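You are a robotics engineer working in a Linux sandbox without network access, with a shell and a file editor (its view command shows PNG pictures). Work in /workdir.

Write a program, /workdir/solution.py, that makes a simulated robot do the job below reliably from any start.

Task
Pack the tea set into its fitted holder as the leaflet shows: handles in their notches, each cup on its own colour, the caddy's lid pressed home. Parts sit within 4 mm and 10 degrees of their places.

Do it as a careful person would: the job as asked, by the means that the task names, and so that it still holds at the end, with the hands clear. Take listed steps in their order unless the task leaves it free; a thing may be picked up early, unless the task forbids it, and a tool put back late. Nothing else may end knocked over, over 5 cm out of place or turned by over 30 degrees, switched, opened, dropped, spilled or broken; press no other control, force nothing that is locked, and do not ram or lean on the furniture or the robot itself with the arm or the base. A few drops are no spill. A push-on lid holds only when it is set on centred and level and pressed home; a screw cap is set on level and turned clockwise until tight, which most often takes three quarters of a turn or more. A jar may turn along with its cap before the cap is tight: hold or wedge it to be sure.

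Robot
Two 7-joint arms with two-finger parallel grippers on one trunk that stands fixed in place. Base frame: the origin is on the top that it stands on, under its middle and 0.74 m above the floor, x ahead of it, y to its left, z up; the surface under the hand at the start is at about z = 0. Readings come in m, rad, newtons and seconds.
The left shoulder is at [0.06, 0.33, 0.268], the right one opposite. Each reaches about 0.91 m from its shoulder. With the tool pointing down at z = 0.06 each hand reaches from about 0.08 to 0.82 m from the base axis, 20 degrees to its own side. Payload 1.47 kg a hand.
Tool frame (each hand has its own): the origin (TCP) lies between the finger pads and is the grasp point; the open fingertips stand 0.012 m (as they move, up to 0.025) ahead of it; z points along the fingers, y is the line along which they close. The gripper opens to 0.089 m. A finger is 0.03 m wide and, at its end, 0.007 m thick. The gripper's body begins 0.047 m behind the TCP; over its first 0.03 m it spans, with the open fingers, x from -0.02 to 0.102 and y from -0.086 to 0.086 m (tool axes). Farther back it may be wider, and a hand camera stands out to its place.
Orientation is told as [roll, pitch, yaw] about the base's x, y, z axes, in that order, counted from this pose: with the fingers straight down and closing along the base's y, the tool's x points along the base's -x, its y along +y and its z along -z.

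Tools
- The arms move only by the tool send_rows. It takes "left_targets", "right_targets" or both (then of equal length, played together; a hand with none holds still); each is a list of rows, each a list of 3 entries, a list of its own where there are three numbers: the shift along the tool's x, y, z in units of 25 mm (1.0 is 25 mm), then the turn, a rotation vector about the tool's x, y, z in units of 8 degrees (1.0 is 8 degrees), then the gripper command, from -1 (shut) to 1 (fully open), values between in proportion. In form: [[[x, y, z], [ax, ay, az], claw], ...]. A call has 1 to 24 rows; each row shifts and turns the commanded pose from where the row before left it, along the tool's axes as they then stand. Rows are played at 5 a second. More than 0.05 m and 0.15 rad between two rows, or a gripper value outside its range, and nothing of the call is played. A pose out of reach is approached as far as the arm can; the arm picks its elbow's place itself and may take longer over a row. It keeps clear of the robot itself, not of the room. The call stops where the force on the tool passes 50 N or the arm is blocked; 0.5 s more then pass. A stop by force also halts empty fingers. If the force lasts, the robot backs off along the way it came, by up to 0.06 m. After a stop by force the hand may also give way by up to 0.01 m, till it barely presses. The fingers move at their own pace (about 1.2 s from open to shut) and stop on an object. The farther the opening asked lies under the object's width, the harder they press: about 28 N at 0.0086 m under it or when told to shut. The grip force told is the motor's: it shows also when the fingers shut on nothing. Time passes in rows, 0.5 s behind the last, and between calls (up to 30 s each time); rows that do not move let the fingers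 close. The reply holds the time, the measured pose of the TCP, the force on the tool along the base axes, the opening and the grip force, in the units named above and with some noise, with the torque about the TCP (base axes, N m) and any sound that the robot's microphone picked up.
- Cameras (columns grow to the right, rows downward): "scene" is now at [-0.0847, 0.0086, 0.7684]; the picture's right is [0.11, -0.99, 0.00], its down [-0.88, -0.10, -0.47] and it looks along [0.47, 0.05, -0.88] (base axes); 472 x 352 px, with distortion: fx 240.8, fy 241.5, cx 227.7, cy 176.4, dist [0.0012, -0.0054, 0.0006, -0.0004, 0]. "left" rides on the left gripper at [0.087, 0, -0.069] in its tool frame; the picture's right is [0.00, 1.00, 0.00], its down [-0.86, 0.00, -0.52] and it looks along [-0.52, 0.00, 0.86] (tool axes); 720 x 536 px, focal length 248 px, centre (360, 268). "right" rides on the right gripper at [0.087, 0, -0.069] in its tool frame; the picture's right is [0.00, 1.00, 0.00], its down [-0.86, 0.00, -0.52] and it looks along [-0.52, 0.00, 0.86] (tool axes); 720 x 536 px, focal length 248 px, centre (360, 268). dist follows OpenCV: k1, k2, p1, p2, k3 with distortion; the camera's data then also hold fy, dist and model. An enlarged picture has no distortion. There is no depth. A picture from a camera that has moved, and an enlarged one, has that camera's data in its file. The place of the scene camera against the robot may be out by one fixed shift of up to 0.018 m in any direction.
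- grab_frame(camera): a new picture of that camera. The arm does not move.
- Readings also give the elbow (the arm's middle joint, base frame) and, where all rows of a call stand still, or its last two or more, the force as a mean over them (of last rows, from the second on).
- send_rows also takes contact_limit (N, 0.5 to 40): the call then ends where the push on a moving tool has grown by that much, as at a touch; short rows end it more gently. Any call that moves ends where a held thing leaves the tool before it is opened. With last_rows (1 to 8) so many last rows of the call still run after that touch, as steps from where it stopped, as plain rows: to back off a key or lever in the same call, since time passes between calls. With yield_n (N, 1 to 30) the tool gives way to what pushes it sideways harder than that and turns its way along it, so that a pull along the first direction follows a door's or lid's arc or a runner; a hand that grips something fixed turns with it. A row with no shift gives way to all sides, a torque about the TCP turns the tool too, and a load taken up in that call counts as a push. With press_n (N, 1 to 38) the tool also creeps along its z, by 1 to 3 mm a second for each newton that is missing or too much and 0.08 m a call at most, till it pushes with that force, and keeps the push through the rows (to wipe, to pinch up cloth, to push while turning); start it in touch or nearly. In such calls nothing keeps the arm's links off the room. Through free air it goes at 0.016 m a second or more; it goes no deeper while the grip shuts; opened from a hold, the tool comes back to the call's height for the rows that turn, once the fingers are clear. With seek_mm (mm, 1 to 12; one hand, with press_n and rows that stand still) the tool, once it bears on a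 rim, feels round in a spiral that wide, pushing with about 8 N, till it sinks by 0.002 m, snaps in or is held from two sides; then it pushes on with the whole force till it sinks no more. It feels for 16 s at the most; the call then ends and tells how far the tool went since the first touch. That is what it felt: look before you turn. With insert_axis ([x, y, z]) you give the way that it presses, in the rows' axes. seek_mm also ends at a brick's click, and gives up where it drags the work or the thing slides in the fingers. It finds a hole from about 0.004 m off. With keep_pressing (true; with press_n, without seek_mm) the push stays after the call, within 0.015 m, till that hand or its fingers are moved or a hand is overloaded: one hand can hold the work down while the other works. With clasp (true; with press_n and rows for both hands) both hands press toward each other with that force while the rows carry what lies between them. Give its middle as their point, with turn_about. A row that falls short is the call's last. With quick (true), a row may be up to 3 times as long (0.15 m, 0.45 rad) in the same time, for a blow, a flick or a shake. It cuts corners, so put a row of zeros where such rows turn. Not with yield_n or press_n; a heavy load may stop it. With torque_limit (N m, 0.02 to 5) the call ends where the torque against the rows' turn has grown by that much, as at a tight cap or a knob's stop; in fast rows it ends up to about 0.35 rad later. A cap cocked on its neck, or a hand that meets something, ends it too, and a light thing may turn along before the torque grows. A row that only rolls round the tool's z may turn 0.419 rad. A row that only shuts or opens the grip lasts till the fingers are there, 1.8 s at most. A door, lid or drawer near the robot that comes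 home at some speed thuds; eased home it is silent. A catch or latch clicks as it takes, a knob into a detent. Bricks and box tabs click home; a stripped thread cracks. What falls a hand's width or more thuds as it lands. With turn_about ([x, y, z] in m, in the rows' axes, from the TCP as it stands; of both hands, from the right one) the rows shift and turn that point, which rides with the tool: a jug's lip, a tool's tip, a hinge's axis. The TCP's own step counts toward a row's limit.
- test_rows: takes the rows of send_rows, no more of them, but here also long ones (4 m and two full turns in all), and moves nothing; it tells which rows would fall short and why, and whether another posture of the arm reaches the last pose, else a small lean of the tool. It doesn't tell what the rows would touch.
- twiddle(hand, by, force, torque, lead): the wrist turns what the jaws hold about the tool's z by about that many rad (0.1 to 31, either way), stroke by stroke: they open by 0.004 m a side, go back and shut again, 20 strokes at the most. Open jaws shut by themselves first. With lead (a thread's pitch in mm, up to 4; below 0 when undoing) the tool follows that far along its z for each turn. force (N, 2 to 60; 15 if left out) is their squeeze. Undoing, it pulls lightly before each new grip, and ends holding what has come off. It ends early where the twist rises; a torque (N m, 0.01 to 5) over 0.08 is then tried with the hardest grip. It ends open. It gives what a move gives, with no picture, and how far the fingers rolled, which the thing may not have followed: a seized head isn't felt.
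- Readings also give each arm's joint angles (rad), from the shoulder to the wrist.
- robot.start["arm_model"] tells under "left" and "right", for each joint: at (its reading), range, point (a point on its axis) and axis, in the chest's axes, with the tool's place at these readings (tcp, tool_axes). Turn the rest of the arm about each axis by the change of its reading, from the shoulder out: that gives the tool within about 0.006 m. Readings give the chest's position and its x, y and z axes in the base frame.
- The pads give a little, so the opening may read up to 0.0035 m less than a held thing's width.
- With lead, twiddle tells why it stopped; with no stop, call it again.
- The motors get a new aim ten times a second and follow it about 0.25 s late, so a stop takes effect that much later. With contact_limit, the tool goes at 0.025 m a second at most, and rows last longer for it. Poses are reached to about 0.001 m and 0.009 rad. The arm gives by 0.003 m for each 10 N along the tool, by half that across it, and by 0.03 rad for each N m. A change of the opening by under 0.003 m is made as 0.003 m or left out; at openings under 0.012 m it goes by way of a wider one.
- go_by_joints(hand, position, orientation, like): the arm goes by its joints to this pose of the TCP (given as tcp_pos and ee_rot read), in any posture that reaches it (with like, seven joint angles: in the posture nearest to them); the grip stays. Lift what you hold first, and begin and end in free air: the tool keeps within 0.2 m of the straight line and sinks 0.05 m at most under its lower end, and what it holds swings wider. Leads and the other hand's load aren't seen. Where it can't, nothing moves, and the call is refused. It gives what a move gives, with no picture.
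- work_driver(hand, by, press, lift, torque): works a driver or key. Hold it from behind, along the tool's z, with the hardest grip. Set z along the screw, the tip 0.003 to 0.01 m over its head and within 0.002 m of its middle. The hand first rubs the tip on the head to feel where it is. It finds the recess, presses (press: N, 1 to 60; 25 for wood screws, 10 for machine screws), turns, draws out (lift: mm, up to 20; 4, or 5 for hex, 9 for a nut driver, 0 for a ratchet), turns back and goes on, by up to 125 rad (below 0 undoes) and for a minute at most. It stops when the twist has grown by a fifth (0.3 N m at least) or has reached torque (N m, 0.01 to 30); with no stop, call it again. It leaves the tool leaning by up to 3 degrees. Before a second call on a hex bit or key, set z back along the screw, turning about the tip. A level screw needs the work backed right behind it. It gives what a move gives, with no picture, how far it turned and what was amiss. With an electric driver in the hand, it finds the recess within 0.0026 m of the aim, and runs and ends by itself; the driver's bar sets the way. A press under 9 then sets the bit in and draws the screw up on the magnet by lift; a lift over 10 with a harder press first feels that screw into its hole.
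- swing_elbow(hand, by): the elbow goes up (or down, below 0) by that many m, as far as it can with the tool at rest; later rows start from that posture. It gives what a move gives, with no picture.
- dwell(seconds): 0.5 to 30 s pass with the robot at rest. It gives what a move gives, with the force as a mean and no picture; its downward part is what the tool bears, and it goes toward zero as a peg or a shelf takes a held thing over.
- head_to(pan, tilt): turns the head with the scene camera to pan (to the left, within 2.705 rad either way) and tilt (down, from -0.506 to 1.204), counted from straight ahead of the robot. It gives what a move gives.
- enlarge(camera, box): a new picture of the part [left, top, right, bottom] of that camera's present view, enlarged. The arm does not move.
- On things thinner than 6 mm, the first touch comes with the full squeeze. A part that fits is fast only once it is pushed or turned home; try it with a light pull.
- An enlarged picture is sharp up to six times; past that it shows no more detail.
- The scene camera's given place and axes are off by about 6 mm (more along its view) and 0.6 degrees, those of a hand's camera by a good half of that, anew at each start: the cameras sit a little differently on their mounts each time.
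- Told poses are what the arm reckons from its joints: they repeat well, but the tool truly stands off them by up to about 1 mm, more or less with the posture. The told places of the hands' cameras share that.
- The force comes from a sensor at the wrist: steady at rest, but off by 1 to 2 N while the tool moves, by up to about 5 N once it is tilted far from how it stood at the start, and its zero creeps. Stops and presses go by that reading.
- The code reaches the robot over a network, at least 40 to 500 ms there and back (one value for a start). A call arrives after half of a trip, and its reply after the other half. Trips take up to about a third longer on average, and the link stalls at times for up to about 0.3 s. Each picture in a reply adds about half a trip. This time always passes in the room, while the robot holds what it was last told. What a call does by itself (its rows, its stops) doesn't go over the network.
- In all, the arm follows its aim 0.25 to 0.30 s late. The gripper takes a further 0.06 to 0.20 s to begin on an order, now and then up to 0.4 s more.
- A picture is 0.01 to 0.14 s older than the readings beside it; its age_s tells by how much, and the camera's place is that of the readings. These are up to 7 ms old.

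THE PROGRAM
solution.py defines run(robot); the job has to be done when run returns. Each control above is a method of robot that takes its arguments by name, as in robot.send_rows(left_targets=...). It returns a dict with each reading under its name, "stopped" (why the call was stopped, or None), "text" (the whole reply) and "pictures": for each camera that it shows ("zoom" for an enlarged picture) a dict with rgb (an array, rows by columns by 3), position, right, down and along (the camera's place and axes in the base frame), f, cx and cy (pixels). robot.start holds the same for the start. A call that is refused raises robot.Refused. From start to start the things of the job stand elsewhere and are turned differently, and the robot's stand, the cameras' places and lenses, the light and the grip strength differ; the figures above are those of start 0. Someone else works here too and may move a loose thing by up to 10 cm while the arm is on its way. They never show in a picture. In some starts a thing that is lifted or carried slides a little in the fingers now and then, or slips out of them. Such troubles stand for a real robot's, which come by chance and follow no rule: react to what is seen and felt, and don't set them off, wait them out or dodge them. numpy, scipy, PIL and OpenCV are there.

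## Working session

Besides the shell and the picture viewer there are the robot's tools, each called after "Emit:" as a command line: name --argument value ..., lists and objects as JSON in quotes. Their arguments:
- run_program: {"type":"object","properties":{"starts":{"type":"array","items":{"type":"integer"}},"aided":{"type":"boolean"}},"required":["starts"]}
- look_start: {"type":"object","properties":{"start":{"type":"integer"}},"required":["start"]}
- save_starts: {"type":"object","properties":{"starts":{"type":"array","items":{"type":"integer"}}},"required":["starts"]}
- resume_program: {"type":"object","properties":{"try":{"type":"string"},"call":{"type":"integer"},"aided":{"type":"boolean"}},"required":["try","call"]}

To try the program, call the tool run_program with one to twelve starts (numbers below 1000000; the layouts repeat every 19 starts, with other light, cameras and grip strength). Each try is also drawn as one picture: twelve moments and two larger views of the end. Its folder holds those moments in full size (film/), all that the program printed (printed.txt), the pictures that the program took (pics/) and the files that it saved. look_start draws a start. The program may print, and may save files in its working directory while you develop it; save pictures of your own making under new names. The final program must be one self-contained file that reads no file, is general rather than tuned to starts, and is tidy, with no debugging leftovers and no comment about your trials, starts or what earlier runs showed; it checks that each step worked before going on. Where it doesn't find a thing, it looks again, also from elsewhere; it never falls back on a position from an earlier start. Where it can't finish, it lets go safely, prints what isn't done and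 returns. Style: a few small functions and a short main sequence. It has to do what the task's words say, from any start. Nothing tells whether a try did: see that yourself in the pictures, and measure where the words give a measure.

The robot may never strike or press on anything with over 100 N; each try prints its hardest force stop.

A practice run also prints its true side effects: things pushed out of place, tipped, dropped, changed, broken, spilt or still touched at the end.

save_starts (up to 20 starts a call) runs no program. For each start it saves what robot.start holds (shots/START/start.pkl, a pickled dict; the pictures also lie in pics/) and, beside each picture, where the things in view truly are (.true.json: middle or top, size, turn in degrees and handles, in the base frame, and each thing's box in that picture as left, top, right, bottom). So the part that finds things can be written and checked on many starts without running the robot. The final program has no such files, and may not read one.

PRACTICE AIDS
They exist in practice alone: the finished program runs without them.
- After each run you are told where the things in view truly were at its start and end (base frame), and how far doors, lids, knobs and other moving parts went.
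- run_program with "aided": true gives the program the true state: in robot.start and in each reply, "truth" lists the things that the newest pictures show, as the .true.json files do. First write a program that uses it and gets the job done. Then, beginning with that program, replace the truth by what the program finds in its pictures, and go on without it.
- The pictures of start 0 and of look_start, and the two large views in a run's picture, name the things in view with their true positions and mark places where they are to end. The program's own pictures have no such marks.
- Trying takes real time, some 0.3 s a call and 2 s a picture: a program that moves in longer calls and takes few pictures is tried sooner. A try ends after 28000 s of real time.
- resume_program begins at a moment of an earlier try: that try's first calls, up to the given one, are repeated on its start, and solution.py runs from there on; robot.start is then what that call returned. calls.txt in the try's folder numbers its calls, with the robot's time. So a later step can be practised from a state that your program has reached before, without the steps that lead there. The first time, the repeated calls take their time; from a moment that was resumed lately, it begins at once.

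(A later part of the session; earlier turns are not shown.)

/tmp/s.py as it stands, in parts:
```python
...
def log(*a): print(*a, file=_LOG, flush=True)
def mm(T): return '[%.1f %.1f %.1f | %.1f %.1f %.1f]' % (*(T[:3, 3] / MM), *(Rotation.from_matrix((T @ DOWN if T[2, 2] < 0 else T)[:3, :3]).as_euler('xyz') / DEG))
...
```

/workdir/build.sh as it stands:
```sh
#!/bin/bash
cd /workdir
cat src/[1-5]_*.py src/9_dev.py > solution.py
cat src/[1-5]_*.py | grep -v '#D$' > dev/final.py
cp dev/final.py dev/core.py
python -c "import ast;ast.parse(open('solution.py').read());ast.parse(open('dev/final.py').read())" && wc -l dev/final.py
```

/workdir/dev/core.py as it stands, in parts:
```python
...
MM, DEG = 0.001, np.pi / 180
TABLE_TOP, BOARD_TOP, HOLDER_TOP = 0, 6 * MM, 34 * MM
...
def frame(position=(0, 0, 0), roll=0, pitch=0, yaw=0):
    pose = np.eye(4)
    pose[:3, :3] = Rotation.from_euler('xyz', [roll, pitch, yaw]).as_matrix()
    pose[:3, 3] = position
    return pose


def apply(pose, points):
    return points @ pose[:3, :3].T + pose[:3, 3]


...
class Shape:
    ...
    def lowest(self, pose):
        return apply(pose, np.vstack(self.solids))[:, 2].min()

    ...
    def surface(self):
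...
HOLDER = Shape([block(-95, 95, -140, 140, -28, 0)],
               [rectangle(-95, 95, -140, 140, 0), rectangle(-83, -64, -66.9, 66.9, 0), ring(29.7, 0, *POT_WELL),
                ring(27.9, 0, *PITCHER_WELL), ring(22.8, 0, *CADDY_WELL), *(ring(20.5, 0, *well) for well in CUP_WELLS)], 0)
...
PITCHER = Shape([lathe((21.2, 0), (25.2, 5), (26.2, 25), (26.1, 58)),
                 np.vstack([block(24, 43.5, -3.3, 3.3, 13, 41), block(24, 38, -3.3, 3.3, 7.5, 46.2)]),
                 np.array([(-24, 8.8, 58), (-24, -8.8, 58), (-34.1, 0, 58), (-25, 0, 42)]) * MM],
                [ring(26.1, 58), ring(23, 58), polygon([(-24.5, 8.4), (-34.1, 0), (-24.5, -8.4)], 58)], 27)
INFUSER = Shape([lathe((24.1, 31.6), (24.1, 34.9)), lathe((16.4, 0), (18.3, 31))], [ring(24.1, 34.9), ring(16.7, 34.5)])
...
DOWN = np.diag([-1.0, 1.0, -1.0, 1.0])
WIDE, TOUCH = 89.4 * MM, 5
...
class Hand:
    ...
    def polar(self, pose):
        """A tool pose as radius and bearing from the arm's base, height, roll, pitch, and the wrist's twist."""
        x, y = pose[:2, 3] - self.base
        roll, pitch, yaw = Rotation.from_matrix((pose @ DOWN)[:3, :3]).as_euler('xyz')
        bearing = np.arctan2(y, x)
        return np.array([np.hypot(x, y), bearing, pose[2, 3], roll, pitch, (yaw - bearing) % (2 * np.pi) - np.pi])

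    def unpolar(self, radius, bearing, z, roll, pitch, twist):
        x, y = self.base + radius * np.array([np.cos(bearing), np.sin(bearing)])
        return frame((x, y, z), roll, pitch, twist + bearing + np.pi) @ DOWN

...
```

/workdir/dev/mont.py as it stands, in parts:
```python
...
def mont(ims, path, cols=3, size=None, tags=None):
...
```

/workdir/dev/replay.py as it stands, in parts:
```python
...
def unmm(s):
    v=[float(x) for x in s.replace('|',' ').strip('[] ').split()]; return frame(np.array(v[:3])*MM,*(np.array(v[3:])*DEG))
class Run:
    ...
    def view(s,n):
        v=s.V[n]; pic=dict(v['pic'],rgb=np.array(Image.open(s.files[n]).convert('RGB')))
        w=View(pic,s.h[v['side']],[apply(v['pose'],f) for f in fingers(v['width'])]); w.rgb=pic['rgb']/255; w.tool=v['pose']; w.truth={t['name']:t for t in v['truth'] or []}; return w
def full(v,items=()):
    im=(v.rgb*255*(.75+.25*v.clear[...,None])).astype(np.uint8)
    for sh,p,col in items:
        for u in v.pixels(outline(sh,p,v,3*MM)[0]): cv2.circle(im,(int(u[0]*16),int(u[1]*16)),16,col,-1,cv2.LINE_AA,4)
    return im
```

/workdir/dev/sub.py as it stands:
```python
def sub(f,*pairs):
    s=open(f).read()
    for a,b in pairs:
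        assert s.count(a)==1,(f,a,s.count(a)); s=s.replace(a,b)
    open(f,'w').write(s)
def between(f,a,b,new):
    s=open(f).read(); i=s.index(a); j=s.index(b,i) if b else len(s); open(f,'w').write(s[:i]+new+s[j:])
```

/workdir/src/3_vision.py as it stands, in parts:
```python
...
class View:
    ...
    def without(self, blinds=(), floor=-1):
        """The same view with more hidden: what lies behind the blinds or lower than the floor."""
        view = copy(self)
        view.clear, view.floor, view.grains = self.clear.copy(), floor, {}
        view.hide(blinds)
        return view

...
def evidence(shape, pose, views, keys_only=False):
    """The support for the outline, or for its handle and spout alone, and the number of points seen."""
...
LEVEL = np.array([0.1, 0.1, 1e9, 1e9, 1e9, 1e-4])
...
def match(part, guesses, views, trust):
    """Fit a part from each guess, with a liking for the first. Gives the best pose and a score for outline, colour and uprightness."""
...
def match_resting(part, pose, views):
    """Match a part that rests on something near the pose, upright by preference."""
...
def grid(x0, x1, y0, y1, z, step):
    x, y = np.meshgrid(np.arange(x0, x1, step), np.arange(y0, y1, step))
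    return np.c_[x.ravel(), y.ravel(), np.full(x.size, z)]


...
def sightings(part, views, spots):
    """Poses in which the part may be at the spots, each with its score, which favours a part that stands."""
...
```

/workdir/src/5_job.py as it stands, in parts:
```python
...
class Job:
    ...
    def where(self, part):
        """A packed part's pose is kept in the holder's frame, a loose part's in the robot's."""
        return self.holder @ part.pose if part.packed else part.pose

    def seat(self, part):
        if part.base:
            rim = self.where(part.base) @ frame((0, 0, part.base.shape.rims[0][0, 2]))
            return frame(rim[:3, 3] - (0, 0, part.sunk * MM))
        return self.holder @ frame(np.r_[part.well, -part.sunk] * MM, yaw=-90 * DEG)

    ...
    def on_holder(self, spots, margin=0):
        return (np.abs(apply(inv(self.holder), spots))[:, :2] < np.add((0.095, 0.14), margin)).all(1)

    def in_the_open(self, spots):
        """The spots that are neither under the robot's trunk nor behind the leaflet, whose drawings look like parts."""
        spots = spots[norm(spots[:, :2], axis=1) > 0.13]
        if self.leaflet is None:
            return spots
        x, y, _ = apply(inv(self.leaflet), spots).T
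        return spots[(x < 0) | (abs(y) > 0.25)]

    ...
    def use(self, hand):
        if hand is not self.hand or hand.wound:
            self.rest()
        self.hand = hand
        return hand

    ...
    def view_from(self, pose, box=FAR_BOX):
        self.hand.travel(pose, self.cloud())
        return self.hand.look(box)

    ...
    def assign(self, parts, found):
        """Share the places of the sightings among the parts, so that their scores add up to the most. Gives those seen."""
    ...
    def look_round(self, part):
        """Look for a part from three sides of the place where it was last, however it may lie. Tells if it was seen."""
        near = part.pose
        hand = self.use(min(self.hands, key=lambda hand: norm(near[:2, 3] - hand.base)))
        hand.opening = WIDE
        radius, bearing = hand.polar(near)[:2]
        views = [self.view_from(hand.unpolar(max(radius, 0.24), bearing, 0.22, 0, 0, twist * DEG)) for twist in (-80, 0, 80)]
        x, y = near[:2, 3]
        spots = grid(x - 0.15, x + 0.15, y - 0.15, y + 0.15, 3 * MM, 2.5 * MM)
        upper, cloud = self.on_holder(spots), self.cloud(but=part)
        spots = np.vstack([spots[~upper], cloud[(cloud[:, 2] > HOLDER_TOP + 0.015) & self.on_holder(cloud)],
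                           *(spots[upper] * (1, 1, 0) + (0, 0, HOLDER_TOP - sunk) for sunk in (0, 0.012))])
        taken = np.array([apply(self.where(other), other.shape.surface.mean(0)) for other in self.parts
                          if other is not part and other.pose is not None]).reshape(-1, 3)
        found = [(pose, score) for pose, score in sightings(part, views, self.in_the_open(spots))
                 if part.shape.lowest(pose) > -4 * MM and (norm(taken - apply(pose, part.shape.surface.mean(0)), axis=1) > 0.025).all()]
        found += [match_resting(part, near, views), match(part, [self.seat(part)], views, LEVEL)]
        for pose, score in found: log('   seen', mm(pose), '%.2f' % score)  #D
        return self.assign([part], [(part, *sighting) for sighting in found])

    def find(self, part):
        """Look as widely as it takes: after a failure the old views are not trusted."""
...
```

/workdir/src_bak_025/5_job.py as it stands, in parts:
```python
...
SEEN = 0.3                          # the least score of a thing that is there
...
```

```bash
cd /workdir && ./L 025_start71 "DROP pitcher" 60 170 | grep -v "rows" ; ./L 025_start72 "DROP infuser" 50 170 | grep -v rows; cat /tmp/a.txt | cut -c1-200; cat dev/t_plan.py dev/t_drop.py
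```

```text
242:DROP pitcher [340.2 46.6 93.7 | 0.2 0.3 -26.2]
244-stand up [439.5 220.2 78.3 | 0.0 0.0 163.9] part [440.0 220.0 28.1 | 0.1 0.1 -1.5]
249-SETBACK pitcher let go on purpose
253-   unwound left [320.1 480.4 329.3 | -0.1 0.2 179.9] False
255-   pic 186 left
257-   pic 188 left
259-   pic 190 left
260-   seen [440.1 220.2 6.2 | 0.0 -0.2 -2.0] 0.77
261-   seen [440.1 220.2 6.2 | 0.0 -0.2 -2.0] 0.77
262-   seen [446.7 231.2 6.3 | 10.0 -7.5 4.8] 0.56
263-   seen [440.2 220.2 6.8 | 0.0 -0.2 -2.1] 0.76
264-   seen [440.1 220.2 6.2 | 0.0 -0.2 -2.0] 0.77
265-   seen [414.7 222.6 11.8 | 2.8 27.5 0.3] 0.55
266-   seen [442.2 219.3 65.6 | -2.1 -3.3 177.7] 0.41
267-   seen [431.6 206.6 7.7 | -14.4 8.2 -2.3] 0.59
268-   seen [434.5 238.6 9.3 | 19.0 6.6 -1.3] 0.56
269-   seen [440.1 220.2 6.2 | 0.0 -0.2 -2.0] 0.77
270-   seen [446.7 231.2 6.3 | 10.0 -7.5 4.8] 0.56
271-   seen [439.8 220.2 27.7 | -0.5 2.0 -2.9] 0.26
272-   seen [365.4 -42.7 19.9 | -0.0 -0.0 -90.1] -0.01
273-found pitcher [440.1 220.2 6.2 | 0.0 -0.2 -2.0] 0.77
277-   unwound left [320.2 479.7 330.6 | -0.1 -0.2 179.9] False
278-plan pitcher left (0, 195, 0) (0, 195, 0) 0.01 0.01 tries 1
280-   pic 198 left
281-close pitcher [439.7 220.7 6.1 | 0.1 -0.2 -2.0] moved [-0.5 0.4 -0.1 | 0.1 0.1 0.0] 0.66
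286-   pic 203 left
287-held pitcher [1.5 0.2 49.6 | 0.3 -0.1 -165.3] slid [0.4 0.5 0.1 | -0.1 0.1 0.1] 0.53
289-   pic 205 left
290-held pitcher [1.6 0.1 49.4 | 0.3 -0.1 -165.2] slid [0.1 0.1 0.2 | 0.1 0.0 -0.1] 0.56
291-refit [319.4 -20.4 33.9 | -0.0 0.0 -0.1] 0.69
292-hover [319.4 -20.4 33.9 | -0.0 0.0 -0.1] off [-0.4 0.3 0.5 | -0.1 0.0 0.2]
295-lowered pitcher [-0.4 0.7 0.6 | -0.0 0.0 0.2]
298-   pic 210 left
299-check pitcher [-0.7 0.7 0.0 | -0.0 0.0 -0.4] 0.75
169:DROP infuser [380.3 130.3 95.7 | 0.2 0.1 -8.2]
172-SETBACK infuser let go on purpose
176-   unwound left [320.3 480.1 329.6 | -0.1 -0.3 -180.0] False
178-   pic 132 left
180-   pic 134 left
182-   pic 136 left
183-   seen [382.1 -20.1 68.9 | 1.3 -1.6 -0.0] 0.22
184-   seen [399.7 186.0 7.8 | -28.9 -2.3 0.2] 0.13
185-   seen [230.2 260.2 12.6 | 25.5 -3.0 -0.6] 0.19
186-   seen [372.2 -8.5 60.4 | 23.3 -5.1 -1.5] 0.16
187-   seen [516.7 1.9 35.3 | -41.8 59.2 -67.6] 0.20
188-   seen [216.9 -22.2 75.1 | 1.1 -49.1 -0.1] 0.36
189-   seen [519.1 -12.0 35.7 | -41.7 58.5 -66.4] 0.25
190-   seen [507.3 129.3 15.6 | 37.8 66.5 24.2] 0.19
191-   seen [214.2 16.5 75.3 | 1.3 -48.2 -0.0] 0.36
192-   seen [392.0 201.1 41.0 | -0.3 0.0 -0.0] 0.32
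193-   seen [483.5 95.5 15.8 | -1.5 73.6 -0.2] 0.23
194-   seen [212.7 5.4 60.6 | 0.5 -62.7 -0.0] 0.18
195-   seen [382.5 127.4 95.6 | -4.5 -5.1 -8.0] 0.01
196-   seen [366.6 62.3 40.1 | 0.0 0.0 -0.0] 0.19
197-found infuser [214.2 16.5 75.3 | 1.3 -48.2 -0.0] 0.36
201-   unwound left [320.1 480.0 330.1 | -0.1 0.0 -179.9] False
202-plan infuser left (-90, 0, 10) (-90, 0, 10) 3.74 3.74 tries 1
205-   pic 145 left
206-close infuser [209.7 15.7 73.4 | 4.8 -62.2 -1.3] moved [4.4 -0.8 -2.2 | -2.4 -14.0 0.3] 0.02
208-SETBACK infuser it is not where it was
213-   unwound left [320.0 479.6 330.3 | -0.1 0.0 179.8] False
217-   unwound left [320.0 479.7 329.6 | -0.1 0.0 179.8] False
219-   pic 157 right
66 teapot True 0.37 [388.0 263.8 34.0 | -89.5 -32.7 19.6] tilt 90 err [-0.  0.  0.] 13s (23, [(-30, 135, 0), (-90, 150, 0)])
66 sieve True 0.72 [299.6 280.7 6.4 | -1.6 -0.3 -0.1] tilt 2 err [-0. -0. -0.] 6s 
66 caddy True 0.72 [390.6 -45.0 34.0 | -0.1 -0.0 0.0] tilt 0 err [-0.  1. -0.] 5s 
66 white cup True 0.82 [268.9 88.2 34.5 | 1.7 0.8 0.0] tilt 2 err [-1.  1.  0.] 4s 
66 green cup True 0.79 [441.3 56.2 6.0 | 0.3 -0.2 0.0] tilt 0 err [-1.  1. -0.] 4s 
67 teapot True 0.32 [326.1 60.2 62.6 | -27.9 23.8 -141.7] tilt 144 err [ -74. -364.   17.] 11s (32, [(-135, 150, 20), (-120, 150, 20)])
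67 pitcher True 0.49 [470.5 -19.8 32.7 | -89.0 -31.2 94.6] tilt 91 err [-0.  1.  1.] 8s (21, [(105, 240, 30), (105, 240, 20)])
67 teapot lid True 0.38 [319.1 120.3 29.3 | -41.5 -20.1 112.5] tilt 135 err [0. 0. 0.] 6s (17, [(105, 240, 0), (-105, 60, 0)])
67 caddy True 0.74 [405.0 -321.2 5.9 | 0.2 0.3 0.0] tilt 0 err [ 0. -0. -0.] 7s 
67 white cup True 0.52 [364.4 -72.4 37.0 | 81.5 20.5 17.0] tilt 82 err [ 0. -0.  1.] 4s (0, [])
67 blue cup True 0.76 [348.3 -268.0 6.0 | 0.1 0.2 0.0] tilt 0 err [ 0. -0. -0.] 6s 
67 yellow cup True 0.75 [357.8 -177.9 79.1 | 0.3 -0.3 -0.0] tilt 0 err [-0. -0.  0.] 4s 
67 tongs True 0.67 [442.9 -8.3 23.8 | 15.5 13.9 48.8] tilt 21 err [ 0. -0. -0.] 12s 
68 teapot True 0.52 [420.4 340.8 6.1 | 0.3 0.2 17.1] tilt 0 err [-0.  1. -0.] 14s 
68 infuser True 0.40 [487.8 409.5 21.9 | -77.5 3.5 -2.8] tilt 77 err [-0.  1.  1.] 5s (97, [(-15, 90, 0), (-30, 90, 0)])
68 sieve True 0.71 [287.1 300.1 6.1 | -0.4 0.1 0.0] tilt 0 err [ 0.  0. -1.] 6s 
68 caddy True 0.72 [384.6 -32.9 34.0 | -0.4 -0.0 -0.0] tilt 0 err [-0. -1. -0.] 6s 
68 caddy lid True 0.76 [449.6 -238.8 6.8 | -1.4 1.7 -0.1] tilt 2 err [-0. -1.  0.] 5s 
68 white cup True 0.42 [224.1 -62.7 22.9 | 60.2 -73.7 -44.8] tilt 82 err [-1. -1.  0.] 5s (83, [(-30, 195, 0), (-45, 195, 0)])
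68 yellow cup True 0.78 [318.1 -52.8 34.2 | -0.6 0.6 -0.0] tilt 1 err [-1. -1.  0.] 4s 
69 teapot True 0.55 [442.8 320.6 6.3 | 0.7 0.3 13.4] tilt 1 err [ 1.  1. -0.] 13s 
69 pitcher True 0.48 [286.5 248.9 32.7 | 89.3 -31.3 56.7] tilt 91 err [1. 1. 1.] 9s (32, [(-90, -45, 0), (-90, -45, 10)])
69 infuser True 0.70 [405.7 383.6 6.4 | -0.3 0.5 0.0] tilt 1 err [ 1.  1. -0.] 6s 
69 sieve True 0.67 [285.3 421.6 6.2 | -0.1 -0.2 -0.2] tilt 0 err [ 1.  1. -0.] 6s 
69 caddy True 0.50 [454.9 -85.2 26.6 | 89.7 45.8 54.2] tilt 90 err [ 1.  1. -0.] 5s (99, [(75, 135, 0), (75, 135, 10)])
69 white cup True 0.78 [374.9 -255.1 6.1 | -0.2 0.1 -0.1] tilt 0 err [-0. -0. -0.] 5s 
import sys,re; sys.path.insert(0,'dev')
from replay import *
import core
def job_from(run, upto):
    st=pickle.load(open(sorted(glob.glob('shots/*/start.pkl'))[0],'rb'))
    rob=types.SimpleNamespace(start=st)
    job=Job(rob); P={p.name:p for p in job.parts}
    for l in open(glob.glob('runs/'+run+'*')[0]+'/log.txt').read().split('\n')[:upto]:
        m=re.match(r'(found|holder|leaflet|check) ?(.*?) ?(\[.*?\])',l)
        if not m: continue
        T=unmm(m[3])
        if m[1]=='holder': job.holder=T
        elif m[1]=='leaflet': job.leaflet=T
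        elif m[1]=='found': P[m[2]].pose=T
        else: p=P[m[2]]; p.pose,p.packed=inv(job.holder)@job.seat(p),True
    return job,P
if __name__=='__main__':
    job,P=job_from(sys.argv[1],int(sys.argv[2])); part=P[sys.argv[3]]
    for hand in job.hands:
        job.hand=hand
        picks,puts=job.costs(part,part.pose,SPARE),job.costs(part,raised(job.seat(part),part.gap*MM),SLACK)
        print(hand.side,len(picks),len(puts))
        t=grips(part)
        for a in sorted(picks,key=picks.get):
            tool=part.pose@t[a]
            print('  ',a,'%.2f'%picks[a],'put %.2f'%puts[a] if a in puts else '-', mm(tool),'twist %.0f wrist %.3f'%(hand.polar(tool)[5]/DEG,hand.polar(tool@frame((0,0,-.2)))[0]))
import sys; sys.path.insert(0,'dev')
from near import *; from mont import mont
def after(run,line,k=0):
    L=open(glob.glob('runs/'+run+'*')[0]+'/log.txt').read().split('\n')
    return [int(l.split()[1]) for l in L[line:] if l.startswith('   pic')][k]
def crop(v,p,half=.08,size=400):
    c=v.pixels(np.array([p]))[0]; h=half/norm(np.array(p)-v.camera[:3,3])*v.lens[0,0]; k=size/(2*h)
    return cv2.warpAffine((v.rgb**.7*255).astype(np.uint8),np.array([[k,0,size/2-k*c[0]],[0,k,size/2-k*c[1]]]),(size,size),flags=cv2.INTER_CUBIC)
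if __name__=='__main__':
    ims=[];tags=[]
    for run,line,name in [('024_start66',181,'teapot'),('024_start66',190,'teapot'),('024_start67',173,'pitcher'),('024_start67',251,'pitcher'),('024_start67',431,'teapot lid'),('024_start67',900,'white cup'),('024_start67',1278,'yellow cup'),('024_start67',1502,'tongs'),('024_start68',178,'infuser')]:
        R=Run(run)
        for k in (0,1,2):
            v=R.view(after(run,line,k)); t=v.truth.get(NAMES[name])
            if t: ims.append(crop(v,t['centre'])); tags.append(f'{run[-2:]} {name} {np.round(np.array(t["centre"])*1e3)}'); break
    mont(ims,'view/drops.png',3,tags=tags)
```

```bash
cd /workdir && cat > /tmp/v.py <<'EOF'
import sys; sys.path.insert(0,'dev')
from replay import *; from mont import mont
ims=[]
R=Run('025_start72')
for n in (132,134,136):
    v=R.view(n); ims.append(full(v,[(INFUSER,unmm('[214.2 16.5 75.3 | 1.3 -48.2 -0.0]')@frame(roll=np.pi) if 0 else unmm('[214.2 16.5 75.3 | 1.3 -48.2 -0.0]')@inv(DOWN),(255,0,0))]))
R=Run('025_start71')
for n in (186,188,190):
    v=R.view(n); ims.append(full(v,[(PITCHER,unmm('[219.3 -1.0 92.7 | 7.4 42.3 -169.3]')@inv(DOWN),(255,0,0))]))
mont(ims,'view/fp.png',3)
EOF
python /tmp/v.py
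```

```text
(no output)
```

View /workdir/view/fp.png

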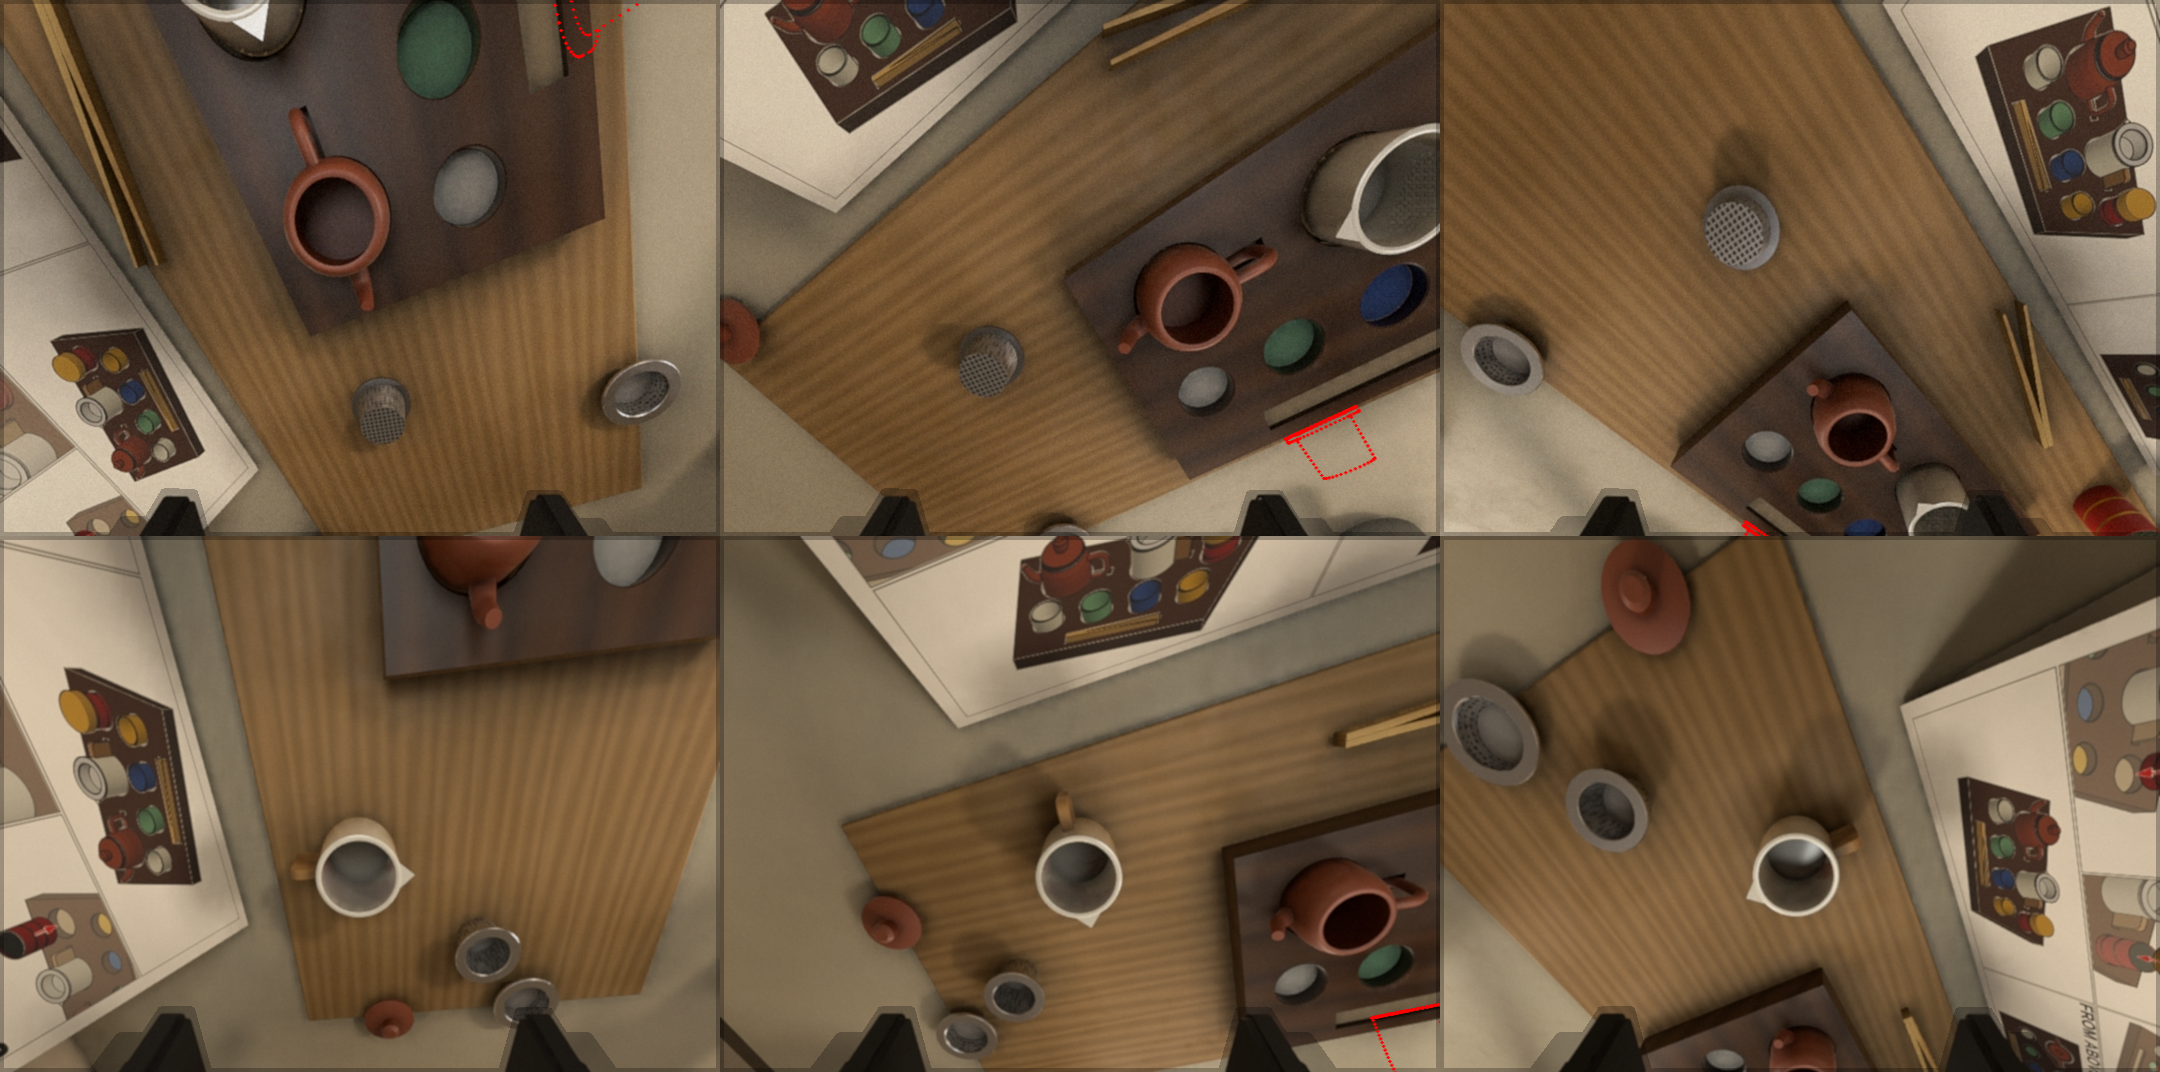

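```bash
cd /workdir && cat > /tmp/e2.py <<'EOF'
import sys; sys.path.insert(0,'dev')
from sub import *
J='src/5_job.py'
sub(J,
('''        views = [self.view_from(hand.unpolar(max(radius, 0.24), bearing, 0.22, 0, 0, twist * DEG)) for twist in (-80, 0, 80)]
''','''        holder_edges = [apply(self.holder, rim[[k - 1, k]]) for rim in HOLDER.rims[:2] for k in range(4)]
        views = [self.view_from(hand.unpolar(max(radius, 0.24), bearing, 0.22, 0, 0, twist * DEG)).without(holder_edges)
                 for twist in (-80, 0, 80)]
'''))
EOF
python /tmp/e2.py && ./build.sh && cp /tmp/a.txt /tmp/a0.txt; (python dev/t_round.py 024_start66 024_start67 024_start68 024_start69 > /tmp/a.txt 2>&1 &) ; timeout 560 python dev/t_round.py 025_start70 025_start71 025_start72 025_start73 | cut -c1-110; sleep 45; cat /tmp/a.txt | cut -c1-110
```

```text
1103 dev/final.py
70 teapot True 0.39 [432.1 115.6 34.6 | -89.5 -33.1 -90.5] tilt 90 err [1. 1. 1.] 12s (16, [(90, -30, 0), (90,
70 teapot lid True 0.48 [361.0 289.9 6.0 | -0.0 0.2 -0.0] tilt 0 err [0. 1. 0.] 7s 
70 caddy lid True 0.79 [383.8 -211.8 6.6 | -0.9 -2.3 0.0] tilt 2 err [0. 0. 0.] 6s 
70 white cup True 0.42 [425.2 -116.2 39.5 | 36.3 -33.2 -80.6] tilt 132 err [-4.  2.  2.] 4s (2, [(135, 120, 30
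70 green cup True 0.46 [285.6 -201.6 22.8 | -81.3 7.3 -9.0] tilt 81 err [1. 1. 1.] 4s (0, [])
70 yellow cup True 0.83 [303.2 -129.0 34.2 | 0.7 0.4 0.0] tilt 1 err [0. 1. 0.] 4s 
71 teapot True 0.36 [382.1 163.2 34.8 | -89.7 32.5 -133.1] tilt 90 err [ 0. -0.  1.] 13s (14, [(-90, 150, 0), 
71 pitcher True 0.31 [207.1 3.8 80.9 | 19.1 38.0 -150.9] tilt 138 err [-215. -216.   27.] 7s (290, [(-90, 195,
71 sieve True 0.73 [353.7 304.2 6.5 | -0.5 1.6 -0.1] tilt 2 err [-0. -1. -0.] 7s 
71 teapot lid True 0.42 [434.2 333.8 6.1 | 0.1 0.2 -0.0] tilt 0 err [-1. -0.  0.] 6s 
71 caddy lid False 0.28 [324.4 -193.2 73.5 | 0.7 -0.2 7.8] tilt 1 err [ 13. -21.  51.] 5s 
71 white cup True 0.49 [448.4 -331.8 22.9 | 81.6 -20.0 -14.1] tilt 82 err [ 0. -1.  0.] 4s (114, [(-45, 255, 0
71 green cup True 0.78 [328.7 -86.8 34.2 | -0.1 -0.1 -0.2] tilt 0 err [-0.  0.  0.] 4s 
71 blue cup True 0.76 [338.1 -298.8 6.0 | -0.2 -0.2 -0.0] tilt 0 err [ 0. -1. -0.] 6s 
71 tongs True 0.71 [293.2 -16.9 51.5 | -1.4 -15.7 -88.8] tilt 16 err [-1. -1. -1.] 14s 
72 infuser True 0.36 [392.0 198.3 42.9 | -2.0 3.7 -120.4] tilt 176 err [-1. -1.  1.] 8s (213, [(-120, 150, 20)
72 white cup True 0.82 [387.0 -143.4 34.3 | -0.3 0.8 0.0] tilt 1 err [-1. -0.  0.] 5s 
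72 blue cup True 0.76 [320.5 -139.3 34.2 | 0.5 0.3 0.0] tilt 1 err [-0. -0.  0.] 4s 
72 yellow cup True 0.47 [301.7 -239.2 22.9 | 74.1 -61.9 -52.6] tilt 83 err [-1. -0.  0.] 5s (45, [(-90, 210, 0
73 infuser True 0.32 [488.3 254.9 15.7 | 0.3 72.9 0.2] tilt 73 err [  90. -134.   -4.] 7s (8, [(105, 180, 0), 
73 sieve True 0.70 [253.7 425.9 6.1 | 0.1 0.4 -0.1] tilt 0 err [-0. -1. -1.] 6s 
73 caddy True 0.50 [352.3 -107.3 26.7 | 89.8 7.4 -179.6] tilt 90 err [ 0. -0. -0.] 5s (131, [(-60, 255, 0), (-
73 green cup True 0.75 [389.9 -108.3 6.0 | -0.2 -0.1 -0.0] tilt 0 err [ 1. -0. -0.] 5s 
73 yellow cup True 0.54 [316.1 -11.7 54.5 | 16.8 68.6 28.9] tilt 110 err [1. 0. 0.] 4s (50, [(-90, 180, 30), (
66 teapot True 0.37 [388.0 263.8 34.0 | -89.5 -32.7 19.6] tilt 90 err [-0.  0.  0.] 13s (23, [(-30, 135, 0), (
66 sieve True 0.72 [299.6 280.7 6.4 | -1.6 -0.3 -0.1] tilt 2 err [-0. -0. -0.] 7s 
66 caddy True 0.73 [390.6 -45.0 34.0 | -0.1 -0.1 0.0] tilt 0 err [-0.  1. -0.] 5s 
66 white cup True 0.81 [268.9 88.3 34.5 | 1.9 0.8 0.1] tilt 2 err [-1.  1.  0.] 4s 
66 green cup True 0.79 [441.3 56.1 6.0 | 0.3 -0.2 0.0] tilt 0 err [-1.  1. -0.] 4s 
67 teapot True 0.32 [326.1 60.2 62.6 | -27.9 23.8 -141.7] tilt 144 err [ -74. -364.   17.] 11s (32, [(-135, 15
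67 pitcher True 0.49 [470.5 -19.8 32.7 | -89.0 -31.2 94.6] tilt 91 err [-0.  1.  1.] 8s (21, [(105, 240, 30), 
67 teapot lid True 0.38 [319.1 120.3 29.3 | -41.5 -20.1 112.5] tilt 135 err [0. 0. 0.] 6s (17, [(105, 240, 0),
67 caddy True 0.74 [405.0 -321.2 5.9 | 0.2 0.3 0.0] tilt 0 err [ 0. -0. -0.] 6s 
67 white cup True 0.52 [364.4 -72.4 37.0 | 81.5 20.5 17.0] tilt 82 err [ 0. -0.  1.] 4s (0, [])
67 blue cup True 0.76 [348.3 -268.0 6.0 | 0.1 0.2 0.0] tilt 0 err [ 0. -0. -0.] 5s 
67 yellow cup True 0.75 [357.8 -177.9 79.1 | 0.4 -0.3 -0.0] tilt 0 err [-0. -0.  0.] 3s 
67 tongs True 0.68 [442.9 -8.3 23.8 | 15.5 13.8 48.8] tilt 21 err [ 0. -0. -0.] 11s 
68 teapot True 0.52 [420.4 340.8 6.1 | 0.3 0.2 17.1] tilt 0 err [-0.  1. -0.] 14s 
68 infuser True 0.40 [487.8 409.5 21.9 | -77.5 3.5 -2.8] tilt 77 err [-0.  1.  1.] 7s (97, [(-15, 90, 0), (-30
68 sieve True 0.71 [287.1 300.1 6.1 | -0.4 0.1 0.0] tilt 0 err [ 0.  0. -1.] 7s 
68 caddy True 0.72 [384.6 -32.9 34.0 | -0.3 -0.0 -0.0] tilt 0 err [-0. -1. -0.] 6s 
68 caddy lid True 0.76 [449.6 -238.8 6.8 | -1.4 1.7 -0.1] tilt 2 err [-0. -1.  0.] 5s 
68 white cup True 0.43 [224.1 -62.7 22.9 | 60.3 -73.7 -44.8] tilt 82 err [-1. -1.  0.] 4s (83, [(-30, 195, 0),
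68 yellow cup True 0.79 [318.0 -52.8 34.3 | -0.6 0.8 -0.0] tilt 1 err [-1. -1.  0.] 4s 
69 teapot True 0.55 [442.8 320.6 6.3 | 0.7 0.3 13.4] tilt 1 err [ 1.  1. -0.] 13s 
69 pitcher True 0.49 [286.6 248.9 32.7 | 89.2 -31.3 56.7] tilt 91 err [1. 1. 1.] 8s (30, [(-90, -45, 0), (-90,
69 infuser True 0.70 [405.7 383.6 6.4 | -0.3 0.5 0.0] tilt 1 err [ 1.  1. -0.] 6s 
69 sieve True 0.67 [285.3 421.6 6.2 | -0.1 -0.2 -0.2] tilt 0 err [ 1.  1. -0.] 6s 
69 caddy True 0.50 [454.9 -85.2 26.6 | 89.7 45.8 54.2] tilt 90 err [ 1.  1. -0.] 5s (99, [(75, 135, 0), (75, 1
69 white cup True 0.78 [374.9 -255.1 6.1 | -0.2 0.1 -0.1] tilt 0 err [-0. -0. -0.] 5s 
```

```bash
cd /workdir && cat > /tmp/e3.py <<'EOF'
import sys; sys.path.insert(0,'dev')
from sub import *
J='src/5_job.py'
between(J,"    def look_round(self, part):","    def find(self, part):",'''    def plausible(self, part, pose, views):
        """Whether the pose is over the table, clear of the other parts, and not just the holder's straight edges."""
        def middle(thing, place):
            return apply(place, thing.shape.surface.mean(0))

        others = [middle(other, self.where(other)) for other in self.parts if other is not part and other.pose is not None]
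        edges = [apply(self.holder, rim[[k - 1, k]]) for rim in HOLDER.rims[:2] for k in range(4)]
        hits, seen = evidence(part.shape, pose, [view.without(edges) for view in views])
        return (part.shape.lowest(pose) > -4 * MM and hits > SEEN * seen
                and all(norm(other - middle(part, pose)) > 0.025 for other in others))

    def look_round(self, part):
        """Look for a part from three sides of the place where it was last, however it may lie. Tells if it was seen."""
        near = part.pose
        hand = self.use(min(self.hands, key=lambda hand: norm(near[:2, 3] - hand.base)))
        hand.opening = WIDE
        radius, bearing = hand.polar(near)[:2]
        views = [self.view_from(hand.unpolar(max(radius, 0.24), bearing, 0.22, 0, 0, twist * DEG)) for twist in (-80, 0, 80)]
        x, y = near[:2, 3]
        spots = grid(x - 0.15, x + 0.15, y - 0.15, y + 0.15, 3 * MM, 2.5 * MM)
        upper, cloud = self.on_holder(spots), self.cloud(but=part)
        spots = np.vstack([spots[~upper], cloud[(cloud[:, 2] > HOLDER_TOP + 0.015) & self.on_holder(cloud)],
                           *(spots[upper] * (1, 1, 0) + (0, 0, HOLDER_TOP - sunk) for sunk in (0, 0.012))])
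        found = [(pose, score) for pose, score in sightings(part, views, self.in_the_open(spots))
                 if self.plausible(part, pose, views)]
        found += [match_resting(part, near, views), match(part, [self.seat(part)], views, LEVEL)]
        for pose, score in found: log('   seen', mm(pose), '%.2f' % score)  #D
        return self.assign([part], [(part, *sighting) for sighting in found])

''')
EOF
python /tmp/e3.py && ./build.sh; (python dev/t_round.py 024_start66 024_start67 024_start68 024_start69 > /tmp/a.txt 2>&1 &) ; timeout 560 python dev/t_round.py 025_start70 025_start71 025_start72 025_start73 | cut -c1-100 > /tmp/b.txt; sleep 55; cat /tmp/b.txt /tmp/a.txt | cut -c1-100 | grep -v "True 0.[678]"
```

```text
1110 dev/final.py
70 teapot True 0.39 [432.1 115.6 34.6 | -89.5 -33.1 -90.5] tilt 90 err [1. 1. 1.] 14s (16, [(90, -30
70 teapot lid True 0.48 [361.0 289.9 6.0 | -0.0 0.2 -0.0] tilt 0 err [0. 1. 0.] 9s 
70 white cup True 0.51 [457.8 -132.1 23.0 | -73.9 -61.6 50.5] tilt 82 err [ 1. -1.  0.] 6s (10, [(-9
70 green cup True 0.46 [285.6 -201.6 22.9 | -81.3 7.3 -9.0] tilt 81 err [1. 1. 1.] 6s (0, [])
71 teapot True 0.36 [382.1 163.2 34.8 | -89.7 32.5 -133.1] tilt 90 err [ 0. -0.  1.] 13s (14, [(-90,
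71 pitcher False 0.08 [340.2 46.6 93.7 | 0.2 0.3 -26.2] tilt 0 err [-100. -177.   88.] 7s 
71 teapot lid True 0.42 [434.2 333.8 6.1 | 0.1 0.2 -0.0] tilt 0 err [-1. -0.  0.] 7s 
71 caddy lid False 0.28 [324.4 -193.2 73.5 | 0.7 -0.2 7.8] tilt 1 err [ 13. -21.  51.] 6s 
71 white cup True 0.49 [448.4 -331.8 22.9 | 81.6 -20.0 -14.1] tilt 82 err [ 0. -1.  0.] 5s (114, [(-
72 infuser True 0.36 [392.0 198.3 42.9 | -2.0 3.7 -120.4] tilt 176 err [-1. -1.  1.] 7s (213, [(-120
72 yellow cup True 0.47 [301.7 -239.2 22.9 | 74.1 -61.9 -52.6] tilt 83 err [-1. -0.  0.] 6s (45, [(-
73 infuser True 0.32 [488.4 227.0 15.7 | -0.1 73.1 -0.0] tilt 73 err [  90. -162.   -4.] 7s (7, [(10
73 caddy True 0.50 [352.3 -107.3 26.7 | 89.8 7.4 -179.6] tilt 90 err [ 0. -0. -0.] 6s (131, [(-60, 2
73 yellow cup True 0.54 [316.1 -11.7 54.5 | 16.8 68.6 28.9] tilt 110 err [1. 0. 0.] 5s (50, [(-90, 1
66 teapot True 0.37 [388.0 263.8 34.0 | -89.5 -32.7 19.6] tilt 90 err [-0.  0.  0.] 14s (23, [(-30, 
67 teapot True 0.32 [326.1 60.2 62.6 | -27.9 23.8 -141.7] tilt 144 err [ -74. -364.   17.] 12s (32, 
67 pitcher True 0.49 [470.5 -19.8 32.7 | -89.0 -31.2 94.6] tilt 91 err [-0.  1.  1.] 9s (21, [(105, 
67 teapot lid True 0.38 [319.1 120.3 29.3 | -41.5 -20.1 112.5] tilt 135 err [0. 0. 0.] 7s (17, [(105
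67 white cup True 0.52 [364.4 -72.4 37.0 | 81.5 20.5 17.0] tilt 82 err [ 0. -0.  1.] 5s (0, [])
68 teapot True 0.52 [420.4 340.8 6.1 | 0.3 0.2 17.1] tilt 0 err [-0.  1. -0.] 14s 
68 infuser True 0.40 [487.8 409.5 21.9 | -77.5 3.5 -2.8] tilt 77 err [-0.  1.  1.] 7s (97, [(-15, 90
68 white cup True 0.42 [224.1 -62.7 22.9 | 60.2 -73.7 -44.8] tilt 82 err [-1. -1.  0.] 5s (83, [(-30
69 teapot True 0.55 [442.8 320.6 6.3 | 0.7 0.3 13.4] tilt 1 err [ 1.  1. -0.] 15s 
69 pitcher True 0.48 [286.5 248.9 32.7 | 89.3 -31.3 56.7] tilt 91 err [1. 1. 1.] 11s (32, [(-90, -45
69 caddy True 0.50 [454.9 -85.2 26.6 | 89.7 45.8 54.2] tilt 90 err [ 1.  1. -0.] 6s (99, [(75, 135, 
```

```bash
cd /workdir && awk 'length>120 {print FILENAME":"FNR": "length": "$0}' src/[1-5]*.py | grep -v '#D$'; python -m pyflakes dev/final.py 2>&1 | head; python - <<'EOF'
import ast,re,collections
s=open('/workdir/dev/final.py').read(); t=ast.parse(s)
names=set()
for n in ast.walk(t):
    if isinstance(n,(ast.FunctionDef,ast.ClassDef)): names.add(n.name)
    if isinstance(n,ast.Name) and isinstance(n.ctx,ast.Store): names.add(n.id)
    if isinstance(n,ast.Attribute) and isinstance(n.ctx,ast.Store): names.add(n.attr)
    if isinstance(n,ast.arg): names.add(n.arg)
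    if isinstance(n,ast.alias): names.add(n.asname or n.name)
print([n for n in names if len(re.findall(r'\b'+n+r'\b',s))<2])
print(sorted(((n.end_lineno-n.lineno+1,n.name) for n in ast.walk(t) if isinstance(n,ast.FunctionDef)),reverse=True)[:14], sum(isinstance(n,ast.FunctionDef) for n in ast.walk(t)))
EOF
```

```text
src/2_shapes.py:66: 124:                 ring(27.9, 0, *PITCHER_WELL), ring(22.8, 0, *CADDY_WELL), *(ring(20.5, 0, *well) for well in CUP_WELLS)], 0)
src/3_vision.py:68: 121:             near = [norm(self.tint - self.hand.board_tint - tint, axis=2) / (0.07 + 0.17 * norm(tint)) for tint in tints]
src/3_vision.py:146: 130:     return np.linalg.solve(slopes.T @ (slopes * weights[:, None]) + np.diag(trust), slopes.T @ (weights * offsets) - trust * gone)
src/3_vision.py:191: 135:     """Fit a part from each guess, with a liking for the first. Gives the best pose and a score for outline, colour and uprightness."""
src/3_vision.py:210: 121:     pose, _ = match(part, [settled(part.shape, nudged(pose, np.r_[0, 0, 0, tip], top)) for tip in tips], views, STANDING)
src/3_vision.py:259: 123:         turns = [spin @ frame(pitch=tilt * DEG) for tilt in ((-20, -10, 10, 20) if fallen else (0,)) for spin in spins(90)]
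src/3_vision.py:280: 155:     return max((pose @ spin for spin in spins(90 if shape in (TEAPOT, PITCHER) else 1)), key=lambda trial: evidence(shape, trial, views, True) @ (1, -0.1))
src/3_vision.py:288: 124:              for pose in search(body, views, spots, lyings(body, fallen), 8 if fallen else 4, 1.5 if shape is TONGS else 1)]
src/3_vision.py:295: 125:     return max((fit(shape, pose, views, trust, WIDELY) for pose in search(shape, views, spots, turns, 4, 2.5)), key=by_score)
src/4_hand.py:81: 127:         count = max(norm([radius, bearing * max(a[0], b[0]), z]) / step, (np.hypot(roll, pitch) + abs(twist + bearing)) / turn)
src/4_hand.py:138: 134:         lifts = [next((lift for lift in np.arange(0, 0.2, 5 * MM) if clearance(boxes, raised(pose, lift), cloud).min() > MARGIN), 0.2)
src/5_job.py:55: 121:         return np.vstack([np.zeros((0, 3))] + [apply(pose, shape.surface) for shape, pose in things if pose is not None])
src/5_job.py:122: 125:         likeness = [[gather(views, lambda view: view.likeness(cup.tints), floor).mean() for floor in floors] for cup in cups]
src/5_job.py:127: 123:         """Share the places of the sightings among the parts, so that their scores add up to the most. Gives those seen."""
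src/5_job.py:147: 129:             views = [self.view_from(frame((x, y * hand.sign, height), yaw=yaw * hand.sign * DEG) @ DOWN) for x, y, yaw in SURVEY]
src/5_job.py:169: 123:         others = [middle(other, self.where(other)) for other in self.parts if other is not part and other.pose is not None]
src/5_job.py:181: 125:         views = [self.view_from(hand.unpolar(max(radius, 0.24), bearing, 0.22, 0, 0, twist * DEG)) for twist in (-80, 0, 80)]
src/5_job.py:217: 121:                                             + (twist / (150 * DEG)) ** 4 + max(0, 0.21 - wrist) / 0.015 + abs(tool[2, 1])
python3.13: No module named pyflakes
['cost']
[(21, 'survey'), (21, 'plan'), (21, 'edge_offsets'), (20, 'carry'), (17, 'pick'), (16, 'stand_up'), (16, 'search'), (16, 'look_round'), (16, 'costs'), (15, 'put'), (14, 'run'), (14, 'press'), (14, 'line_up'), (14, 'fit')] 118
```

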